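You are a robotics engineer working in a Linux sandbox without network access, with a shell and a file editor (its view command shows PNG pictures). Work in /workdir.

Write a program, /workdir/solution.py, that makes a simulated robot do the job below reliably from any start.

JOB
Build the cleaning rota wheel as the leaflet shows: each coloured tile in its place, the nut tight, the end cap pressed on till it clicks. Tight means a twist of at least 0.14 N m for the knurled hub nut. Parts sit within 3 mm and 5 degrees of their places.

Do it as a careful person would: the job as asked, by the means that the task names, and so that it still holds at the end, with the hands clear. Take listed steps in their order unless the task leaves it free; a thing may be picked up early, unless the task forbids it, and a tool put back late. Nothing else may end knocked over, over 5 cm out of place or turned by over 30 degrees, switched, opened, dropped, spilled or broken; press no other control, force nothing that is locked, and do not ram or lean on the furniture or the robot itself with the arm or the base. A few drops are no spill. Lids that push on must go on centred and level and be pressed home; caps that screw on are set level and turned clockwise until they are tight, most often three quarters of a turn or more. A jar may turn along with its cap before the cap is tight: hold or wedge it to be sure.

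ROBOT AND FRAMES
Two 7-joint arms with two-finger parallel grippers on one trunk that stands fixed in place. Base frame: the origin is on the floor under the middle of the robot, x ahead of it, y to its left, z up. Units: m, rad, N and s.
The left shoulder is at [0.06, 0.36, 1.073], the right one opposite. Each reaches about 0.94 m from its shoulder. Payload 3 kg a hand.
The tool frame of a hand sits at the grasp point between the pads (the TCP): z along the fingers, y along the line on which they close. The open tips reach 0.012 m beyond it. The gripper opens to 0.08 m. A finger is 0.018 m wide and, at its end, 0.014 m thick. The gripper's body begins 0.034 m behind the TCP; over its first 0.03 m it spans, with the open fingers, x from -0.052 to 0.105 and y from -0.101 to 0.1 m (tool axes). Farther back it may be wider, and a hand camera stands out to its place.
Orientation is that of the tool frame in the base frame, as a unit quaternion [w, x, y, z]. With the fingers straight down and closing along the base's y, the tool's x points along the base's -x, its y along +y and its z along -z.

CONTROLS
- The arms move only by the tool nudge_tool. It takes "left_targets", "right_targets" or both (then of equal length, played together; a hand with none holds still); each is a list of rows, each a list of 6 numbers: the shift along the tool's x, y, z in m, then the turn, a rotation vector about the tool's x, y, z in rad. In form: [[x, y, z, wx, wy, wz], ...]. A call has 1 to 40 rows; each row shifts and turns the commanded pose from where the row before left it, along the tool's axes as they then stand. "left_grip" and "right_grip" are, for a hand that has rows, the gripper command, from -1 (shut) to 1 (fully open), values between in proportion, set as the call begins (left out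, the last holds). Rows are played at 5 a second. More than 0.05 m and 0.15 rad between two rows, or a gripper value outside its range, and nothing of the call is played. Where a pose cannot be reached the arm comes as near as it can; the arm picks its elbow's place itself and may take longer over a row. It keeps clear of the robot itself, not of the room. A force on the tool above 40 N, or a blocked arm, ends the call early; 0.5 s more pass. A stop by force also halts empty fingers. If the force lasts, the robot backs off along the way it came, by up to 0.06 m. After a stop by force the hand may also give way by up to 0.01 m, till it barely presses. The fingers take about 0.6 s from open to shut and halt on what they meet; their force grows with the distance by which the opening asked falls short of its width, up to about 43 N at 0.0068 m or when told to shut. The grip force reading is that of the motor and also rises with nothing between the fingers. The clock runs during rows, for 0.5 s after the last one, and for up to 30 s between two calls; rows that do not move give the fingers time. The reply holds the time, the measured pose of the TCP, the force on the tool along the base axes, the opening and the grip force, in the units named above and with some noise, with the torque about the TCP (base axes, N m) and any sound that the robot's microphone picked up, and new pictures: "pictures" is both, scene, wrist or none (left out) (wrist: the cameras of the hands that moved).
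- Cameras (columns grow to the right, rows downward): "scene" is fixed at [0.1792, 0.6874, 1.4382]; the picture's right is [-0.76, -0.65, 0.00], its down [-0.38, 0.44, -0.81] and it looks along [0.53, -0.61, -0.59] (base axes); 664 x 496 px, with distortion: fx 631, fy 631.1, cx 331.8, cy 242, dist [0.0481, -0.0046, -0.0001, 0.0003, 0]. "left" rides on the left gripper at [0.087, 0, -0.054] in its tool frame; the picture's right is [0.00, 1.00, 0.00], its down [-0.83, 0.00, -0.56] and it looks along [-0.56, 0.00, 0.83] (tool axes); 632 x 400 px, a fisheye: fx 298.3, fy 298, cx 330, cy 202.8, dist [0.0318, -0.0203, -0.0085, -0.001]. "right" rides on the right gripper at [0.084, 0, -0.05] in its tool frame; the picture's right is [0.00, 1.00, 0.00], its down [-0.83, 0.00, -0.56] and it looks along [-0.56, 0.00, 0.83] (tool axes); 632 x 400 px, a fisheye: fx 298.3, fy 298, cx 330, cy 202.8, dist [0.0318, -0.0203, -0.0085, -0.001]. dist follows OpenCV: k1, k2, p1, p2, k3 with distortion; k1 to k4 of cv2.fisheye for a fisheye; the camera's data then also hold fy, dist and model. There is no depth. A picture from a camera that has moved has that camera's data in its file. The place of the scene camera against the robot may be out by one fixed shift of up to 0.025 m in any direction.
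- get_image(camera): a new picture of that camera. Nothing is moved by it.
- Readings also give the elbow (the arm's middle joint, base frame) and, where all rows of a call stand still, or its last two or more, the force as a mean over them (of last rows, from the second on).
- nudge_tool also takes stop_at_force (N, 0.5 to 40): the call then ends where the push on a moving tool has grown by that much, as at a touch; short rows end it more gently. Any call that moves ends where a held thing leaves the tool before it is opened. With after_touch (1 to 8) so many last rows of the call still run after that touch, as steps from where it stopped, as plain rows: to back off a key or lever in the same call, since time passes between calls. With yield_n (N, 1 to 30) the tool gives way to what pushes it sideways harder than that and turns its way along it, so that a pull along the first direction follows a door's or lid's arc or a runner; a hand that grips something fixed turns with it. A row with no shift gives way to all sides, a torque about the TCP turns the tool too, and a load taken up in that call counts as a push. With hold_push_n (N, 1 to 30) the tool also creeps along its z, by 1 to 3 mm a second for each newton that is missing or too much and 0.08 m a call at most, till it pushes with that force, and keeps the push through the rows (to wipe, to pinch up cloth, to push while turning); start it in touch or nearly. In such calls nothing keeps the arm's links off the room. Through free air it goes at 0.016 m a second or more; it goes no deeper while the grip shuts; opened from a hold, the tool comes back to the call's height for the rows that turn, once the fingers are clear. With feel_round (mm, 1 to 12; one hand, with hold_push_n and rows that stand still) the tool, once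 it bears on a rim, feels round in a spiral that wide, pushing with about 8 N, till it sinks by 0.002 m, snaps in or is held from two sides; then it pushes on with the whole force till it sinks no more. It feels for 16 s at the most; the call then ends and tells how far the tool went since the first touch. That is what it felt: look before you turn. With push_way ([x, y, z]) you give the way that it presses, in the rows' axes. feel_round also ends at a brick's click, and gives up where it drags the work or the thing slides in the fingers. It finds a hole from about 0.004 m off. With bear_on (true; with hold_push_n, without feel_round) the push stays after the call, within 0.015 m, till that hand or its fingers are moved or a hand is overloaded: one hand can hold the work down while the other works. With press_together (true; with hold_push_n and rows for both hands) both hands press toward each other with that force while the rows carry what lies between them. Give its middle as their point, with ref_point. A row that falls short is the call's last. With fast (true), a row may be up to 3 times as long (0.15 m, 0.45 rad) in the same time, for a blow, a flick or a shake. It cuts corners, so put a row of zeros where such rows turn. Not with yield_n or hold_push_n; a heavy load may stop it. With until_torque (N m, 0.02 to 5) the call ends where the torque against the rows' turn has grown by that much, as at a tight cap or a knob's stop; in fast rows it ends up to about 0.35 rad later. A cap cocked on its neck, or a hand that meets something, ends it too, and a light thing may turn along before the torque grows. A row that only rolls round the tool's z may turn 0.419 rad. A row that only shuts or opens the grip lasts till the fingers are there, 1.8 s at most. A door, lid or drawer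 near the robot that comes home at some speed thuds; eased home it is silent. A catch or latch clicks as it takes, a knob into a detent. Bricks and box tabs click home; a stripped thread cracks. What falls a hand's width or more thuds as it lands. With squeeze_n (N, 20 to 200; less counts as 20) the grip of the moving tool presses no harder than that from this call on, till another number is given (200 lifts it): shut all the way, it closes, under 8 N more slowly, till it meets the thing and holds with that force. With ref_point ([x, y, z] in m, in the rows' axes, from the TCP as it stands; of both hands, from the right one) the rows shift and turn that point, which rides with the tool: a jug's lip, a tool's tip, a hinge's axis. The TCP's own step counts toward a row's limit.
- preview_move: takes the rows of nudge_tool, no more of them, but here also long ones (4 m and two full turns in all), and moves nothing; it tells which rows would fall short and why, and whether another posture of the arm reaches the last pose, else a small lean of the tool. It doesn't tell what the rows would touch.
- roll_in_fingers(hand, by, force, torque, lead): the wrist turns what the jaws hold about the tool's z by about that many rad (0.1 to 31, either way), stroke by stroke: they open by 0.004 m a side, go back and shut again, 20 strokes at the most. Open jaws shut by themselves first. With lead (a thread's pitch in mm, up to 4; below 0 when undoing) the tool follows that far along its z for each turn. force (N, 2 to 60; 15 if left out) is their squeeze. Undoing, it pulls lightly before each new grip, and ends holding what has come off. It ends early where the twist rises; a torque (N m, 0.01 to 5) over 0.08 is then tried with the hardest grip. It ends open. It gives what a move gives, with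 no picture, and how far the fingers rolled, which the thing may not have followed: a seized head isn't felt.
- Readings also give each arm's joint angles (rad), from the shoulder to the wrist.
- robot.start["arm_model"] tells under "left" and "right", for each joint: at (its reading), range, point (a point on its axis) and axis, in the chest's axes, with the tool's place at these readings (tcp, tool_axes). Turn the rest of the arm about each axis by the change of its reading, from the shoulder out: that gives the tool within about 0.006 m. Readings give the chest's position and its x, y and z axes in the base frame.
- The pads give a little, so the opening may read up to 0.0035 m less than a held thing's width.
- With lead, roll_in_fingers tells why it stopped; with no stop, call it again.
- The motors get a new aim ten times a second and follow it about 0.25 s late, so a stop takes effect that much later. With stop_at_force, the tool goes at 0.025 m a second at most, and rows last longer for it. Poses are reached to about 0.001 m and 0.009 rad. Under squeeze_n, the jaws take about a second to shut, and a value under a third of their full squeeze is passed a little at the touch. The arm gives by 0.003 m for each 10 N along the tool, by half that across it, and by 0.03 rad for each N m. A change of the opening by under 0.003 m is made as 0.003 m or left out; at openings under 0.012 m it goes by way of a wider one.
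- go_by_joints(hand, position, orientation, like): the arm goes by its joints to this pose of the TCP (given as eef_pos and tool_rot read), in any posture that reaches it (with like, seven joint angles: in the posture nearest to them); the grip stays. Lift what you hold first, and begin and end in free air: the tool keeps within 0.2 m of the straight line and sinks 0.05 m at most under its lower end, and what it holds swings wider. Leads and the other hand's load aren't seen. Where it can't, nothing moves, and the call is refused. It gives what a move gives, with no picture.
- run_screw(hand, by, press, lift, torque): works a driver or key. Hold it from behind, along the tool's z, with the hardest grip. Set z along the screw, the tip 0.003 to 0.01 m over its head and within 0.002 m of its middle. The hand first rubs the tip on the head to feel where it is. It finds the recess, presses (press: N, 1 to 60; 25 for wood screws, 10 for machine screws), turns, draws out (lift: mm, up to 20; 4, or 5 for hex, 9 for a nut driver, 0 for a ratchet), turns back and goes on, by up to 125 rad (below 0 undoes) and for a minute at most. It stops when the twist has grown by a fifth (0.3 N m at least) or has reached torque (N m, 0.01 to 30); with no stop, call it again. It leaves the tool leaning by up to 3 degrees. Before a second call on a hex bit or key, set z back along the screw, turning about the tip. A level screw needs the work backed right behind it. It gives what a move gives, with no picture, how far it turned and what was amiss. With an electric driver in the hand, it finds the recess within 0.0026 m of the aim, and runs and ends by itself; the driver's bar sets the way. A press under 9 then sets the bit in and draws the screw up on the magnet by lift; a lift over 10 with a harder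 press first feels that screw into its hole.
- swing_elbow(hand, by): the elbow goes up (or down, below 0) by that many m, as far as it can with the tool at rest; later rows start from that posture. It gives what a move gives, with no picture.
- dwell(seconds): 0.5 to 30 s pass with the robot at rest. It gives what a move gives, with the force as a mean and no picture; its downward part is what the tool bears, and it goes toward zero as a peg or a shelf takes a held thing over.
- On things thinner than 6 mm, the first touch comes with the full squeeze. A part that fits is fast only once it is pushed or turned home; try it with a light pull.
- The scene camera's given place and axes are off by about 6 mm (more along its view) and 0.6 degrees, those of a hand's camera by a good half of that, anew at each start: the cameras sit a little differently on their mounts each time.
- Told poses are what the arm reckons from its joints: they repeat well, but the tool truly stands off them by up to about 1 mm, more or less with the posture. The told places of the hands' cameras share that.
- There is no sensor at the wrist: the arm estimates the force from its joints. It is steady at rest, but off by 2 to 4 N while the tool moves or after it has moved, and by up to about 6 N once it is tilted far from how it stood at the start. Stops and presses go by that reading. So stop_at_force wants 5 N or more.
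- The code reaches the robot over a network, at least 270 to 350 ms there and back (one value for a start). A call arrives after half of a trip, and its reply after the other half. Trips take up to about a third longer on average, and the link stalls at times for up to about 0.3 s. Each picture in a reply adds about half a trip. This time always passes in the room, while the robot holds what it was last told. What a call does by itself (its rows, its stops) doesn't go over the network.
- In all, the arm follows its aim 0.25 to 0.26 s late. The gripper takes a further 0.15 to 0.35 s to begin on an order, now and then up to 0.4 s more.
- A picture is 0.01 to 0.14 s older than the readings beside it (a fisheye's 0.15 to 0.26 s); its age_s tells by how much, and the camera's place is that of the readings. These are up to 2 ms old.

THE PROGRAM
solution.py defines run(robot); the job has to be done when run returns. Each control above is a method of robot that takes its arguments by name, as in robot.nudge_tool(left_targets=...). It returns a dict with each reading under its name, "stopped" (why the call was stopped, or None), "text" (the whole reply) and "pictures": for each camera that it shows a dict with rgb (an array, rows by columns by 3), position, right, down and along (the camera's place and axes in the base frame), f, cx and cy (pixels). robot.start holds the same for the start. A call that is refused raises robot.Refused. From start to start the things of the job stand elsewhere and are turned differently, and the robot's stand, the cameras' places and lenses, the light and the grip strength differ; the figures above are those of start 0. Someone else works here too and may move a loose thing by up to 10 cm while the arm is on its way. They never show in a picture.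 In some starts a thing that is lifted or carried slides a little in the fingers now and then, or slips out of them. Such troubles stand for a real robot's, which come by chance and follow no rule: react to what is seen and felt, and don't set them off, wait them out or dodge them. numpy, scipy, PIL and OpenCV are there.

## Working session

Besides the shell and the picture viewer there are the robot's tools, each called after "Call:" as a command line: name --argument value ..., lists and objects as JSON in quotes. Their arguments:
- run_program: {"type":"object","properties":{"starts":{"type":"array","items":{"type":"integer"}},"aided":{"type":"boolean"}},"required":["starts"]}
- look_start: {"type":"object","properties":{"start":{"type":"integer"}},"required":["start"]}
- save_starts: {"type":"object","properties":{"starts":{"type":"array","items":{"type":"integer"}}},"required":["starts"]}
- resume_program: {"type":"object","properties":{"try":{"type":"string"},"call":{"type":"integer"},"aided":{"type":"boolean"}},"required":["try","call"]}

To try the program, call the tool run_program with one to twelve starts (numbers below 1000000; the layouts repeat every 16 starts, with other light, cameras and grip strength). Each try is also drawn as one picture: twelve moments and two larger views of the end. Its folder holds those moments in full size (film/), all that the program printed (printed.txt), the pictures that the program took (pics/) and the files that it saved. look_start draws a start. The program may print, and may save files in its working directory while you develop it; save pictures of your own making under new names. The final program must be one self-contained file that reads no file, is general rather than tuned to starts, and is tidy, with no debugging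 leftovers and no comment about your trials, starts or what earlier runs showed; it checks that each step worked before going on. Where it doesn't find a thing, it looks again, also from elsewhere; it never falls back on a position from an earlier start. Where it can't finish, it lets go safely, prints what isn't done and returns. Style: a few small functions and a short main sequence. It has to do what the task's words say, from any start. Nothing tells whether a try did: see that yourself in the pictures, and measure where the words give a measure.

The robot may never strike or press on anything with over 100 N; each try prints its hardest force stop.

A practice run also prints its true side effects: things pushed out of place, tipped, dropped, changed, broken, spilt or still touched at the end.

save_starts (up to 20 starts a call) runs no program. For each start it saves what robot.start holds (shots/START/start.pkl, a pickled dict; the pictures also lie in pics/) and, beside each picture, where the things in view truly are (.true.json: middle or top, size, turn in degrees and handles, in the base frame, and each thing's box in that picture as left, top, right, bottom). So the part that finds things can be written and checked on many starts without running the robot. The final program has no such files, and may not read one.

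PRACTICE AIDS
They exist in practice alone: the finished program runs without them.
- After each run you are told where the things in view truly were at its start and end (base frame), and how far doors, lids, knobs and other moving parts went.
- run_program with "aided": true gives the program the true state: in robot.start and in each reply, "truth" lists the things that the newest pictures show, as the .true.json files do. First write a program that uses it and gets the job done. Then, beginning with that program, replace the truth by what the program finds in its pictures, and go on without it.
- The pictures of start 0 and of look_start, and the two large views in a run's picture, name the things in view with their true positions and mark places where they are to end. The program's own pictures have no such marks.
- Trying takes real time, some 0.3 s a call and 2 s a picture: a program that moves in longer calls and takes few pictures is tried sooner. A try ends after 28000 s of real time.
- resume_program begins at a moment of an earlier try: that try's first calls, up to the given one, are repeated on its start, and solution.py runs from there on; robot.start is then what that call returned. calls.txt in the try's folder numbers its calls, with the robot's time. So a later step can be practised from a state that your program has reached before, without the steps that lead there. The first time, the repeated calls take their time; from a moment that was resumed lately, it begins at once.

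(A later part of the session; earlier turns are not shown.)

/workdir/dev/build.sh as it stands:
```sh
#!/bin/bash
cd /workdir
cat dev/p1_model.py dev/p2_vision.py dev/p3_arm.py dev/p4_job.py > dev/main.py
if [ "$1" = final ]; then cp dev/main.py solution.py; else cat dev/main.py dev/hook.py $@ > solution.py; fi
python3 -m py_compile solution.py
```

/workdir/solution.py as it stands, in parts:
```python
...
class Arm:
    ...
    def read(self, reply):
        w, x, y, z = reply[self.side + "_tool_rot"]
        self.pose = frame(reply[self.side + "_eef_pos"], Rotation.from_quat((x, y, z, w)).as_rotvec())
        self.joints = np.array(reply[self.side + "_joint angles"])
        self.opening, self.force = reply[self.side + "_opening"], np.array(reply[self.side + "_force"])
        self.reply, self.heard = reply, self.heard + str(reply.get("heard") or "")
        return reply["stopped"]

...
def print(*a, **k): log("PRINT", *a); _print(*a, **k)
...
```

```bash
cd /workdir && dev/build.sh final && wc -l solution.py && awk 'length>125' solution.py | head && python3 -m pyflakes solution.py 2>&1 | head; python3 - <<'E'
import ast,re
src=open('/workdir/solution.py').read()
t=ast.parse(src)
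names=[n.name for n in ast.walk(t) if isinstance(n,(ast.FunctionDef,ast.ClassDef))]
for n in names:
    if len(re.findall(r'\b'+n+r'\b',src))<2: print('unused',n)
for n in t.body:
    if isinstance(n,ast.Assign):
        for tg in n.targets:
            for x in ast.walk(tg):
                if isinstance(x,ast.Name) and len(re.findall(r'\b'+x.id+r'\b',src))<2: print('unused const',x.id)
print(len(names))
E
diff runs/034_start94/solution.py solution.py
```

```text
1570 solution.py
python3.13: No module named pyflakes
170
249c249
<     base = Part("base", (38, 9, 0.25), [(plate, PLATE)])
---
>     base = Part("base", (44, 15, 0.2), [(plate, PLATE)])
372a373,374
>     if part.name == "base":   # fills in its dark label, which would pass for its edge
>         alike = cv2.morphologyEx(alike, cv2.MORPH_CLOSE, np.ones((9, 9))) * shown
474,475c476,477
< def search(view, part, solids, spread=ON_TABLE, rest=TABLE):
<     """The best fit of a part anywhere in a picture."""
---
> def search(view, part, solids):
>     """The best fit of a part that lies anywhere on the table."""
477,478c479,480
<     for guess in guesses(view, part, solids, rest):
<         best = max(best, fit(view, part, guess, spread, solids), key=lambda result: result[1])
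---
>     for guess in guesses(view, part, solids):
>         best = max(best, fit(view, part, guess, ON_TABLE, solids), key=lambda result: result[1])
483a486,491
> def base_guesses(view, base):
>     """Where the base may stand: where it was or where its colour is, and then a little to each side of these."""
>     rough = [pose for pose in (base.pose, *guesses(view, base, [])) if pose is not None]
>     return [frame((*shift, 0)) @ pose for shift in [(0, 0), *circle(0.012, 6)] for pose in rough]
> 
> 
859a868,879
> def spot_base(bench, arm, waypoint):
>     """Looks for the base from a waypoint. Returns the picture and the base's pose in the camera's frame, or None."""
>     if arm.travel(waypoint):
>         view = arm.look()
>         for guess in base_guesses(view, bench.base):
>             pose, share = fit(view, bench.base, guess, ANYHOW, search=0.012)
>             if share > 0.6:
>                 bench.base.pose = pose
>                 return view, between(view.camera, pose)
>     return None
> 
> 
861,868c881,885
<     """Pictures of the base from several sides, each with the base's pose in the camera's frame."""
<     base, sightings = bench.base, []
<     for x, y in (0.56, 0.05), (0.6, 0.15), (0.6, -0.05), (0.52, 0.05):
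<         if arm.travel(np.array([x, y, TABLE + 0.27, np.pi, 0, 0])):
<             found, share = search(arm.look(), base, [], ANYHOW)
<             if share > 0.55:
<                 break
<     else:
---
>     """Finds the base, and then takes sightings of it from several sides."""
>     for point, (aim, lean) in itertools.product(((0.69, 0.05), (0.72, 0.15), (0.72, -0.05)), ((np.pi, 0), (0, 35 * DEG))):
>         if spot_base(bench, arm, overhead(point, aim, 0.32, lean)):
>             break
>     if bench.base.pose is None:
870,879c887,890
<     post = found[:3, 3]
<     for (aim, lean), back in zip(sides(arm, post), (0, 0.04, 0.02, 0, 0.06)):
<         if arm.travel(overhead(post - back * toward(arm.bearing(post)), aim, 0.23, lean)):
<             view = arm.look()
<             pose, share = fit(view, base, found, ANYHOW, search=0.012)
<             if share < 0.55:
<                 pose, share = search(view, base, [], ANYHOW)
<             if share > 0.55:
<                 sightings.append((view, between(view.camera, pose)))
<     return sightings
---
>     post = bench.base.pose[:3, 3]
>     waypoints = [overhead(post - back * toward(arm.bearing(post)), aim, 0.23, lean)
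>                  for (aim, lean), back in zip(sides(arm, post), (0, 0.04, 0.02, 0, 0.06))]
>     return list(filter(None, (spot_base(bench, arm, waypoint) for waypoint in waypoints)))
916c927
<     for guess in itertools.chain([known], guesses(view, base, [])):
---
>     for guess in base_guesses(view, base):
```

```bash
cd /workdir && sed -n 1,560p solution.py
```

```text
"""Builds the cleaning rota wheel as its leaflet shows.

Poses are 4x4 matrices in the robot's base frame. A waypoint is (x, y, z, aim, lean, roll): the
fingers point down, leaning toward the heading `aim`, with the hand's camera on the upper side.
"""
import functools
import itertools

import cv2
import numpy as np
from scipy.ndimage import median_filter
from scipy.optimize import differential_evolution, least_squares
from scipy.spatial import ConvexHull
from scipy.spatial.transform import Rotation

DEG = np.pi / 180
TABLE = 0.74                                   # height of the table's top
TABLE_X, TABLE_Y = (0.50, 1.06), (-0.55, 0.62)  # the stretch of it that is searched; a wall bounds the right
PLATE, RIB, POST = 0.014, 0.0198, 0.101        # heights on the rota base
SHOULDER = 0.073                               # where the post widens below its thread
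NUT_LOOSE, NUT_TIGHT, PITCH = 0.081, 0.0735, 1.25   # the nut's height where the thread takes it and when tight; mm a turn
TORQUE = 0.3                                   # N m: twice what counts as tight
NEAR = np.array([0.67, 0.05])                  # with its post here, all of the base is in reach
FARTHEST = 0.755                               # up to this x the hands reach the post from above


class Trouble(Exception):
    """A step did not work."""


# ---------------------------------------------------------------- geometry

def frame(shift=(0, 0, 0), turn=(0, 0, 0)):
    pose = np.eye(4)
    pose[:3, :3], pose[:3, 3] = Rotation.from_rotvec(turn).as_matrix(), shift
    return pose


def twist(pose):
    """Shift and rotation vector of a pose."""
    return np.r_[pose[:3, 3], Rotation.from_matrix(pose[:3, :3]).as_rotvec()]


def between(first, second):
    return np.linalg.inv(first) @ second


def moved(pose, points):
    return np.asarray(points) @ pose[:3, :3].T + pose[:3, 3]


def raised(pose, height):
    return frame((0, 0, height)) @ pose


def heading(pose):
    return np.arctan2(pose[1, 0], pose[0, 0])


def tilt(pose):
    return np.arccos(np.clip(pose[2, 2], -1, 1))


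def near(first, second, shift, turn):
    change = twist(between(first, second))
    return np.linalg.norm(change[:3]) < shift and np.linalg.norm(change[3:]) < turn


def levelled(pose):
    return frame(pose[:3, 3], (0, 0, heading(pose)))


def toward(angle):
    return np.array([np.cos(angle), np.sin(angle), 0.0])


def wrapped(angle):
    return (angle + np.pi) % (2 * np.pi) - np.pi


def tool_pose(waypoint):
    """The tool's pose at a waypoint, or its poses at an array of them."""
    waypoint = np.asarray(waypoint, float)
    turn = Rotation.from_euler("ZYX", waypoint[..., 3:].reshape(-1, 3) * (1, -1, 1)).as_matrix()
    pose = np.tile(np.eye(4), (len(turn), 1, 1))
    pose[:, :3, :3], pose[:, :3, 3] = turn * (1, -1, -1), waypoint[..., :3].reshape(-1, 3)
    return pose.reshape(waypoint.shape[:-1] + (4, 4))


def as_waypoint(pose):
    return np.r_[pose[:3, 3], Rotation.from_matrix(pose[:3, :3] * (1, -1, -1)).as_euler("ZYX") * (1, -1, 1)]


def filled_in(route, step=0.02, turn=0.1):
    """The waypoints of a route, with more between them."""
    points = [np.asarray(route[0], float)]
    for start, end in zip(route, route[1:]):
        change = np.subtract(end, start)
        count = max(np.linalg.norm(change[:3]) / step, np.abs(change[3:]).sum() / turn, 1)
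        points.extend(np.linspace(start, end, int(np.ceil(count)) + 1)[1:])
    return np.array(points)


def circle(radius, count=36):
    return np.array([radius * toward(a)[:2] for a in np.arange(count) * 2 * np.pi / count])


def rectangle(x0, x1, y0, y1):
    return np.array([(x0, y0), (x1, y0), (x1, y1), (x0, y1)])


def at_height(outline, z):
    return np.c_[outline, np.full(len(outline), z)]


def prism(outline, low, high):
    """A convex solid, as the planes that bound it."""
    hull = ConvexHull(np.r_[at_height(outline, low), at_height(outline, high)])
    return np.unique(hull.equations.round(7), axis=0)


def placed(pose, solids):
    return [planes @ np.linalg.inv(pose) for planes in solids]


def distance(solids, points):
    """About how far each point lies outside the solids."""
    return np.min([(planes[:, :3] @ points.T + planes[:, 3:]).max(0) for planes in solids], axis=0)


def hidden(eye, points, solids, margin):
    """Which points a solid covers: the line of sight passes all its planes inward before it passes one outward."""
    covered, rays = np.zeros(len(points), bool), np.ascontiguousarray((points - eye).T, np.float32)
    for planes in solids:
        outside = planes[:, :3] @ eye + planes[:, 3] - margin
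        pace = (-planes[:, :3] / outside[:, None]).astype(np.float32)
        covered |= (pace[outside > 0] @ rays).min(0, initial=np.inf) > (pace[outside < 0] @ rays).max(0, initial=1)
    return covered


def rim(outline, z, spacing, inward=False):
    """Points along the edge of a level face, each with the way that leads off the face."""
    rows = []
    for start, end in zip(outline, np.roll(outline, -1, axis=0)):
        length = np.linalg.norm(end - start)
        out = (end - start)[::-1] * (1, -1) / length * (-1 if inward else 1)
        count = max(1, int(length / spacing))
        rows += [(*(start + (end - start) * (i + 0.5) / count), z, *out, 0) for i in range(count)]
    return np.array(rows)


def surface(outline, z, spacing=0.005):
    """Points all over a level face."""
    low, high = outline.min(0), outline.max(0)
    grid = at_height(np.mgrid[low[0]:high[0]:spacing, low[1]:high[1]:spacing].reshape(2, -1).T, z)
    return np.r_[grid[distance([prism(outline, z - 1, z + 1)], grid) < 0], rim(outline, z, spacing / 2)[:, :3]]


def hand_shapes(opening):
    """Palm, wrist, the block on the hand's back, fingers and camera, as prisms in the tool frame."""
    half = opening / 2
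    shapes = [(rectangle(-0.021, 0.021, -0.101, 0.101), -0.06, -0.034),
              (rectangle(-0.030, 0.030, -0.104, 0.104), -0.12, -0.06),
              (circle(0.06, 8), -0.2, -0.105),
              (rectangle(-0.052, 0, -0.018, 0.018), -0.08, -0.045)]
    for side in (-1, 1):
        shapes += [(rectangle(-0.009, 0.009, side * half, side * (half + 0.014)), -0.034, 0.012),
                   (rectangle(-0.011, 0.011, side * half, side * (half + 0.026)), -0.034, -0.012)]
    return shapes + [(rectangle(0, 0.07, -0.008, 0.008), -0.096, -0.07),
                     (rectangle(0.068, 0.106, -0.017, 0.017), -0.085, -0.046)]


@functools.lru_cache
def hand_solids(opening):
    return [prism(*shape) for shape in hand_shapes(opening)]


def hand_bottom(waypoint, opening):
    """The height of the hand's lowest corner."""
    corners = np.vstack([at_height(outline, end) for outline, _, end in hand_shapes(opening)])
    return moved(tool_pose(waypoint), corners)[:, 2].min()


# ---------------------------------------------------------------- the kit

# Print that repeats round a part: how often, the bearing of one mark, the most degrees that it spans, its radii,
# and whether it is light (1) or dark (-1)
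SPOKES = (6, 30 * DEG, 5, np.r_[0.027:0.034:0.001, 0.06:0.064:0.001], -1)
WEEKS = (4, -2.4 * DEG, 40, np.linspace(0.019, 0.025, 7), 1)


class Part:
    """A part of the kit. Its frame lies in the middle of its underside; `seat` is its place on the base."""

    def __init__(self, name, colour, tiers, seat=None, bore=0.0, marks=None):
        self.name, self.colour, self.seat, self.bore, self.marks = name, colour, seat, bore, marks
        self.outline, self.face = tiers[0]
        self.is_tile = seat is not None and len(self.outline) == 4
        self.height = tiers[-1][1]
        self.grip_from = 0.0075 if self.height > 0.017 or self.is_tile else 0.002   # the fingertips stay above this
        self.width, self.radius = np.ptp(tiers[-1][0][:, 0]), np.linalg.norm(self.outline, axis=1).max()
        self.solids = [prism(outline, 0, top) for outline, top in tiers]
        self.points = np.vstack([surface(outline, top) for outline, top in tiers])
        self.corners = np.vstack([at_height(outline, z) for outline, top in tiers for z in (0, top)])
        self.edges = rim(self.outline, self.face, 0.003)
        if bore:
            self.edges = np.r_[self.edges, rim(circle(bore, 16), self.height, 1, inward=True)]
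        self.turns = range(0, 360, 8) if self.is_tile else [0]   # the headings in which it is sought
        self.mottled = []                                        # where its colour tells nothing
        self.domed = False                                       # closed on top, which blends into its side
        self.pose, self.done = None, False
        self.stopovers = []                                      # where it has been laid down on its way

    def middle(self, pose):
        return moved(pose, (0, 0, self.height / 2))

    def pose_about(self, middle, turn):
        return frame(middle, turn) @ frame((0, 0, -self.height / 2))

    def contour(self, eye):
        """The edges that show to an eye in the part's frame."""
        edges = self.edges.copy()
        if self.domed:
            edges[np.sum(edges[:, 3:] * (eye - edges[:, :3]), axis=1) > 0, 2] = 0
        return edges


def make_tile(name, colour, bearing):
    outline = np.array([(-0.0221, -0.0323), (0.0221, -0.0578), (0.0221, 0.0578), (-0.0221, 0.0323)])
    seat = frame(0.08225 * toward(bearing * DEG) + (0, 0, PLATE), (0, 0, bearing * DEG))
    return Part(name + " tile", colour, [(outline, 0.016)], seat)


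def make_ring(name, colour, tiers, seat, bore=0.00435, marks=None):
    tiers = [(circle(radius), top) for radius, top in tiers]
    return Part(name, colour, tiers, frame((0, 0, seat)), bore, marks)


def make_cap():
    cap = make_ring("end cap", (4, 12, 0.3), [(0.009, 0.0155)], 0.093, bore=0)
    cap.domed = True
    cap.corners = np.vstack([at_height(circle(radius), z) for radius, z in ((0.009, 0), (0.009, 0.0135), (0.0068, 0.0168))])
    return cap


def make_base():
    """The base's frame lies under its post, with x leading away from the label."""
    plate, label = rectangle(-0.138, 0.114, -0.13, 0.13), rectangle(-0.135, -0.115, -0.121, 0.121)
    base = Part("base", (44, 15, 0.2), [(plate, PLATE)])
    hexagon = circle(1 / np.cos(30 * DEG), 6)[::-1, ::-1]
    edges = [rim(plate, PLATE, 0.008), rim(label, PLATE, 0.008, inward=True)]
    edges[0] = edges[0][(edges[0][:, 3] < 0.5) | (np.abs(edges[0][:, 1]) > 0.07)]
    for apothem, inward in (0.0558, True), (0.0595, False), (0.105, True), (0.1086, False):
        edges.append(rim(hexagon * apothem, RIB, 0.008, inward))
    spoke = rim(rectangle(0.073, 0.12, -0.0013, 0.0013), RIB, 0.008)
    spoke = spoke[spoke[:, 3] == 0]
    for bearing in np.arange(30, 360, 60) * DEG:
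        edges.append(moved(frame(turn=(0, 0, bearing)), spoke.reshape(-1, 3)).reshape(-1, 6))
    base.edges = np.vstack(edges)
    ribs = base.edges[base.edges[:, 2] > PLATE, :3]
    post = [at_height(circle(0.004, 6), z) for z in np.linspace(PLATE, POST, 20)]
    base.points = np.vstack([base.points, ribs, *post])
    base.solids.append(prism(circle(0.004, 8), 0, POST))
    base.turns, base.mottled = range(-42, 43, 3), [prism(hexagon * 0.1086, -1, 1), prism(label, -1, 1)]
    return base


def make_leaflet():
    """The leaflet leans back from its lower edge, in the middle of which its frame lies."""
    leaflet = Part("leaflet", "white", [(rectangle(0, 0.018, -0.21, 0.21), 0.004)])
    leaflet.turns, leaflet.mottled = range(-30, 31, 2), [prism(rectangle(0.018, 0.1, -0.3, 0.3), -1, 1)]
    leaflet.points = np.array([(0.45 * z, y, z) for y in np.linspace(-0.215, 0.215, 44) for z in np.arange(0, 0.27, 0.01)])
    leaflet.solids = [np.array([(-0.91, 0, 0.41, 0), (0, -1, 0, -0.21), (0, 1, 0, -0.21), (1, 0, 0, -0.2)])]
    return leaflet


def make_kit():
    """The parts in the leaflet's order. A colour is (hue, its spread, least saturation), white or black."""
    return dict(
        blue=make_tile("blue", (221, 20, 0.35), 300),
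        yellow=make_tile("yellow", (56, 12, 0.45), 240),
        red=make_tile("red", (4, 12, 0.3), 180),
        purple=make_tile("purple", (282, 22, 0.25), 120),
        green=make_tile("green", (123, 22, 0.25), 60),
        orange=make_tile("orange", (28, 11, 0.68), 0),
        spacer=make_ring("spacer bush", "white", [(0.0193, 0.018)], PLATE),
        wheel=make_ring("room number wheel", "white", [(0.067, 0.005), (0.0175, 0.019)], 0.032, marks=SPOKES),
        disc=make_ring("week disc", (175, 18, 0.35), [(0.0274, 0.012)], 0.051, marks=WEEKS),
        collar=make_ring("brass collar", (42, 12, 0.58), [(0.01325, 0.010)], 0.063),
        nut=make_ring("hub nut", "black", [(0.0159, 0.016)], NUT_LOOSE),
        cap=make_cap())


# ---------------------------------------------------------------- seeing

class View:
    """A picture from a hand's camera."""

    def __init__(self, picture, arm):
        self.picture, self.arm, self.tool = picture, arm, arm.pose
        self.rgb = picture["rgb"].astype(np.float32)
        axes = Rotation.from_matrix(np.array([picture[axis] for axis in ("right", "down", "along")]).T)
        self.told = frame(picture["position"], axes.as_rotvec())
        self.hand = placed(arm.pose, hand_solids(arm.opening)[:-2])

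    @property
    def camera(self):
        return self.told @ self.arm.mount_error

    def pixels(self, points):
        lens, seen = self.picture, moved(np.linalg.inv(self.camera), points)
        across = np.hypot(seen[..., 0], seen[..., 1]) + 1e-12
        angle = np.arctan2(across, seen[..., 2]).clip(0, 1.3)
        scale = angle * np.polyval([*lens["dist"][::-1], 1], angle ** 2) / across
        return seen[..., :2] * scale[..., None] * (lens["f"], lens["fy"]) + (lens["cx"], lens["cy"])

    def colours(self, pixels):
        pixels = np.atleast_2d(pixels).astype(np.float32)
        return cv2.remap(self.rgb, pixels[..., 0], pixels[..., 1], cv2.INTER_CUBIC)

    def shows(self, points, solids=()):
        """Which points lie in the picture, and not behind the hand or one of the solids."""
        pixels, eye = self.pixels(points), self.camera[:3, 3]
        shown = np.all((pixels > 4) & (pixels < np.subtract(self.rgb.shape[1::-1], 5)), axis=1)
        shown &= np.linalg.norm(pixels - (self.picture["cx"], self.picture["cy"]), axis=1) < 1.04 * self.picture["f"]
        shown[shown] = ~hidden(eye, points[shown], [*self.hand, *solids], 0.0015)
        return shown


def table_grid(z, step):
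    x, y = np.mgrid[TABLE_X[0]:TABLE_X[1]:step, TABLE_Y[0]:TABLE_Y[1]:step]
    return np.dstack([x, y, np.full_like(x, z)])


def table_grey(view):
    points = table_grid(TABLE, 0.01)[:38].reshape(-1, 3)
    colours = view.colours(view.pixels(points[view.shows(points)])[None])[0]
    return np.median(colours[np.argsort(np.ptp(colours, axis=1) / (colours.max(1) + 1))[:len(colours) // 2]], axis=0)


def likeness(view, grid, colour):
    """How well the picture has a colour, from 0 to 1, at the points of a level grid."""
    balanced = (view.colours(view.pixels(grid)).clip(1) / table_grey(view)).astype(np.float32)
    hue, saturation, value = cv2.split(cv2.cvtColor(cv2.blur(balanced, (2, 2), anchor=(0, 0)), cv2.COLOR_RGB2HSV))
    if colour == "white":
        return ((value - 1.2) / 0.5).clip(0, 1) * ((0.3 - saturation) / 0.1).clip(0, 1)
    if colour in ("black", "hole"):
        size = int((0.05 if colour == "black" else 0.014) / (grid[1, 0, 0] - grid[0, 0, 0]))
        darker = ((0.7 - value / cv2.morphologyEx(value, cv2.MORPH_CLOSE, np.ones((size, size)))) / 0.2).clip(0, 1)
        return darker * ((0.7 - value) / 0.2).clip(0, 1) if colour == "black" else darker
    middle, spread, least = colour
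    off = np.abs((hue - middle + 180) % 360 - 180) / spread
    return ((1.3 - off) / 0.5).clip(0, 1) * ((saturation - least) / 0.1 + 0.5).clip(0, 1) * (value > 0.35)


def stencil(part, turn, step):
    """Masks of a part's face and of a band round it, as they lie in a grid."""
    reach = int((part.radius + 0.012) / step)
    cells = np.mgrid[-reach:reach + 1, -reach:reach + 1].reshape(2, -1).T * step
    local = moved(frame(turn=(0, 0, -turn)), at_height(cells, 0))
    outside = distance([prism(part.outline, -1, 1)], local)
    face, band = outside < -0.001, (outside > 0.003) & (outside < 0.011)
    plain = distance(part.mottled, local) > 0 if part.mottled else True
    return [(mask / mask.sum()).reshape(2 * reach + 1, -1).astype(np.float32) for mask in (face & plain, band & plain)]


def guesses(view, part, solids, rest=TABLE):
    """The likeliest poses of a part that lies flat at the height `rest`, from its colour and outline."""
    step = 0.003 if part.mottled else 0.002
    grid = table_grid(rest + part.face * (1 if part.colour == "white" else 0.6), step)
    shown = view.shows(grid.reshape(-1, 3), solids).reshape(grid.shape[:2]).astype(np.float32)
    alike = (likeness(view, grid, part.colour) * shown).astype(np.float32)
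    if part.name == "base":   # fills in its dark label, which would pass for its edge
        alike = cv2.morphologyEx(alike, cv2.MORPH_CLOSE, np.ones((9, 9))) * shown
    scores = []
    for turn in part.turns:
        face, band = stencil(part, turn * DEG, step)
        inside, outside, seen = (cv2.filter2D(image, -1, mask, borderType=cv2.BORDER_CONSTANT)
                                 for image, mask in ((alike, face), (alike, band), (shown, face)))
        scores.append(inside / seen.clip(0.85) - outside)
    best, turn = np.max(scores, axis=0), np.take(part.turns, np.argmax(scores, axis=0))
    for _ in range(3):
        cell = np.unravel_index(best.argmax(), best.shape)
        if best[cell] < 0.3:
            return
        yield frame((*grid[cell][:2], rest), (0, 0, turn[cell] * DEG))
        best[np.linalg.norm(grid - grid[cell], axis=2) < 0.02] = 0


def face_colours(view, edges, pose):
    """The colour of a face just inside each of its edges: one hue, but lit or shaded as the picture shows."""
    samples = view.colours(view.pixels(moved(pose, edges[:, :3] - 0.003 * edges[:, 3:]))[None])[0]
    usual = np.median(samples, axis=0)
    nearest = np.linalg.norm(edges[:, None, :3] - edges[:, :3], axis=2).argsort(1)[:, :7]
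    return np.outer(np.median((samples.sum(1) / (usual.sum() + 1))[nearest], axis=1).clip(0.2, 1.6), usual)


def find_edges(view, edges, pose, inside, reach):
    """Seeks the picture's edges up to `reach` pixels across the expected ones, leaving the colour `inside`."""
    points, out = edges[:, :3], edges[:, 3:]
    pixels = view.pixels(moved(pose, points))
    along = view.pixels(moved(pose, points + 1e-4 * np.cross((0, 0, 1), out))) - pixels
    along /= np.linalg.norm(along, axis=1, keepdims=True)
    across = along[:, ::-1] * (1, -1)
    across *= np.sign(np.sum(across * (view.pixels(moved(pose, points + 1e-4 * out)) - pixels), axis=1))[:, None]
    offsets = np.arange(-round(reach) - 2.5, round(reach) + 2.6, 0.5)
    line = pixels[:, None] + offsets[:, None] * across[:, None]
    colours = np.mean([view.colours(line + side * along[:, None]) for side in (-1.5, -0.5, 0.5, 1.5)], axis=0)
    slope = colours[:, 5:-3] - colours[:, 3:-5]
    if inside is None:
        strength, weight = -slope @ (0.6, 0.4, 0), 1
    else:
        unlike = np.linalg.norm(colours - inside[:, None], axis=2) / (np.linalg.norm(inside, axis=1)[:, None] + 20)
        strength = np.linalg.norm(slope, axis=2)
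        weight = np.exp(-(unlike[:, :-8] / 0.35) ** 2) * (unlike[:, 8:] > unlike[:, :-8])
    peak = (strength >= np.roll(strength, 1, axis=1)) & (strength > np.roll(strength, -1, axis=1))
    score = (strength * weight * peak * np.exp(-0.5 * (offsets[4:-4] / reach) ** 2))[:, 1:-1]
    row, best = np.arange(len(edges)), score.argmax(1) + 1
    before, top, after = (strength[row, best + shift] for shift in (-1, 0, 1))
    offset = offsets[4 + best] + 0.25 * (before - after) / np.minimum(before - 2 * top + after, -1e-6)
    return pixels + offset[:, None] * across, across, score.max(1) > 4


def refine(view, part, start, spread, solids, about, search):
    """Refines a part's pose on its edges. `spread` tells how far it may be off, along and about the axes of
    the frame `about` (its own if none). Returns the pose and the share of its edges that bear it out."""
    about = start if about is None else about
    local, spread, state = between(about, start), np.r_[spread, 0.2], np.zeros(7)

    def pose_at(values):
        return about @ frame(values[:3], values[3:6]) @ local

    first = np.clip(search * view.picture["f"] / np.linalg.norm(view.camera[:3, 3] - start[:3, 3]), 3, 16)
    for reach in first, first * 0.7, max(first * 0.4, 2.5), 2, 2:
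        pose = pose_at(state)
        edges = part.contour(between(pose, view.camera)[:3, 3])
        edges = edges[view.shows(moved(pose, edges[:, :3]), solids)]
        if part.name == "base" and reach > 5:
            edges = edges[edges[:, 2] < RIB]
        if len(edges) < 12:
            return start, 0.0
        inside = None if part.name == "base" else face_colours(view, edges, pose)
        pixels, across, found = find_edges(view, edges, pose, inside, reach)

        def misses(values):
            return np.sum((view.pixels(moved(pose_at(values), edges[:, :3])) - pixels) * across, axis=1) + values[6]

        slopes = np.array([misses(state + nudge) - misses(state) for nudge in np.diag(spread) * 1e-3]).T * 1e3
        for scale in np.array([0.6, 0.3, 0.2, 0.15]) * reach:
            miss = misses(state)
            weight = found / (scale ** 2 + miss ** 2) * 0.5
            normal = slopes.T @ (slopes * weight[:, None]) + np.eye(7)
            state = state - spread * np.linalg.solve(normal, slopes.T @ (miss * weight) + state / spread)
    share = np.sum(found & (np.abs(misses(state)) < 0.7)) / max(len(edges), min(0.4 * len(part.edges), 50))
    return pose_at(state), share


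def fit(view, part, start, spread, solids=(), about=None, search=0.006):
    """As `refine`; but a tile's long edges match even if it lies farther along them, so it is sought there too."""
    pose, share = refine(view, part, start, spread, solids, about, search)
    for shift in 0.008, -0.008, 0.016, -0.016:
        if part.is_tile and 0.4 < share < 0.9:
            other, its_share = refine(view, part, start @ frame((0, shift, 0)), spread, solids, about, search)
            if its_share > share + 0.05:
                pose, share = other, its_share
    return pose, share


FOUND, CONFIRMED = 0.7, 0.42   # the share of edges that it takes to find a thing anew, and where it is expected
ON_TABLE = (0.006, 0.006, 0.0004, 0.002, 0.002, 0.1)
ANYHOW = (0.006, 0.006, 0.006, 0.05, 0.05, 0.1)
ON_POST = (0.0005, 0.0005, 0.006, 0.01, 0.01, 0.1)
IN_HAND = (0.003, 0.001, 0.002, 0.01, 0.03, 0.02)


def search(view, part, solids):
    """The best fit of a part that lies anywhere on the table."""
    best = None, 0.0
    for guess in guesses(view, part, solids):
        best = max(best, fit(view, part, guess, ON_TABLE, solids), key=lambda result: result[1])
        if best[1] > 0.9:
            break
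    return best


def base_guesses(view, base):
    """Where the base may stand: where it was or where its colour is, and then a little to each side of these."""
    rough = [pose for pose in (base.pose, *guesses(view, base, [])) if pose is not None]
    return [frame((*shift, 0)) @ pose for shift in [(0, 0), *circle(0.012, 6)] for pose in rough]


class Silhouette:
    """Where a picture has a part's colour, as seen on a level patch just above the part."""

    def __init__(self, view, part, middle, solids):
        self.part, self.eye, self.step = part, view.camera[:3, 3], (part.radius + 0.025) / 70
        sight = self.eye - middle
        x, y = np.mgrid[-70:71, -70:71] * self.step
        self.patch = np.dstack([x, y, 0 * x]) + middle + sight / sight[2] * (part.height / 2 + 0.008)
        self.shown = view.shows(self.patch.reshape(-1, 3), solids).reshape(x.shape)
        self.alike = likeness(view, self.patch, part.colour) * self.shown

    def drawn(self, points):
        """The cells of the patch that the hull of the points covers."""
        rays, origin = points - self.eye, self.patch[0, 0]
        cells = (self.eye + rays * (origin[2] - self.eye[2]) / rays[:, 2:] - origin)[:, 1::-1] / self.step
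        hull = cv2.convexHull((cells * 16).astype(np.int32))
        return cv2.fillConvexPoly(np.zeros(self.shown.shape, np.uint8), hull, 1, shift=4) > 0

    def match(self, pose):
        """How well the part in this pose would cover that colour, from 0 to 1."""
        covered = self.drawn(moved(pose, self.part.corners)) & self.shown
        both = self.alike[covered].sum()
        return both / (np.count_nonzero(covered) + self.alike.sum() - both + 50)


def candidates(views, part, solids):
    """Level poses, at the heights of the things it can lie on, where pictures have a part's colour or its bore."""
    for view, height in itertools.product(views, TABLE + np.array([0, 0.015, 0.033, 0.057, SHOULDER, 0.093])):
        yield from guesses(view, part, solids, height)
        if part.bore:
            bore = Part("bore", "hole", [(circle(part.bore), 0.001)])
            yield from (raised(pose, -part.height) for pose in guesses(view, bore, solids, height + part.height))


def evidence(views, part, pose, solids):
    """How well the part's colour and edges in all pictures bear out a pose, from 0 to 2."""
    return np.mean([Silhouette(view, part, part.middle(pose), solids).match(pose)
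                    + fit(view, part, pose, ANYHOW, solids)[1] ** 2 for view in views])


def free_pose(views, part, rough, solids):
    """The pose near a rough one, tilted in any way, that agrees best with the part's colour in all pictures."""
    def pose_at(values):
        turn = frame(turn=(*values[3:5], 0)) @ frame(turn=(0, 0, heading(rough) + values[5] * part.is_tile))
        return part.pose_about(part.middle(rough) + values[:3], twist(turn)[3:])

    silhouettes = [Silhouette(view, part, part.middle(rough), solids) for view in views]
    tipped = 0.6 if part.radius > 0.05 else 1.7
    bounds = [(-most, most) for most in (0.012, 0.012, 0.016, tipped, tipped, 0.3)]
    result = differential_evolution(lambda values: -np.mean([each.match(pose_at(values)) for each in silhouettes]),
                                    bounds, maxiter=50, tol=0.002, polish=False, seed=0)
    return pose_at(result.x), -result.fun


def crossing(eyes, points):
    """The point nearest to all lines of sight from the eyes through the points."""
    rays = (points - eyes) / np.linalg.norm(points - eyes, axis=1, keepdims=True)
    across = np.eye(3) - 0.99 * rays[:, :, None] * rays[:, None]
    return np.linalg.solve(across.sum(0), np.einsum("nij,nj->i", across, points))


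def exact_pose(views, part, rough, solids):
    """A part's pose by pictures from several sides, or None: first by its colour, then by its edges if they are clear."""
    pose, match = free_pose(views, part, rough, solids)
    level = part.pose_about(part.middle(pose), (0, 0, heading(pose if tilt(pose) < 30 * DEG else rough)))
    options = [[fit(view, part, start, ANYHOW, solids) for view in views] for start in (rough, level, pose)]
    fits = options[np.argmax([np.mean([share for _, share in fits]) for fits in options] + np.array([0.05, 0.05, 0]))]
    clear = [(share, view, found) for view, (found, share) in zip(views, fits) if share > FOUND]
    if len(clear) < min(len(views), 2) or (part.domed and tilt(pose) > 50 * DEG):
```

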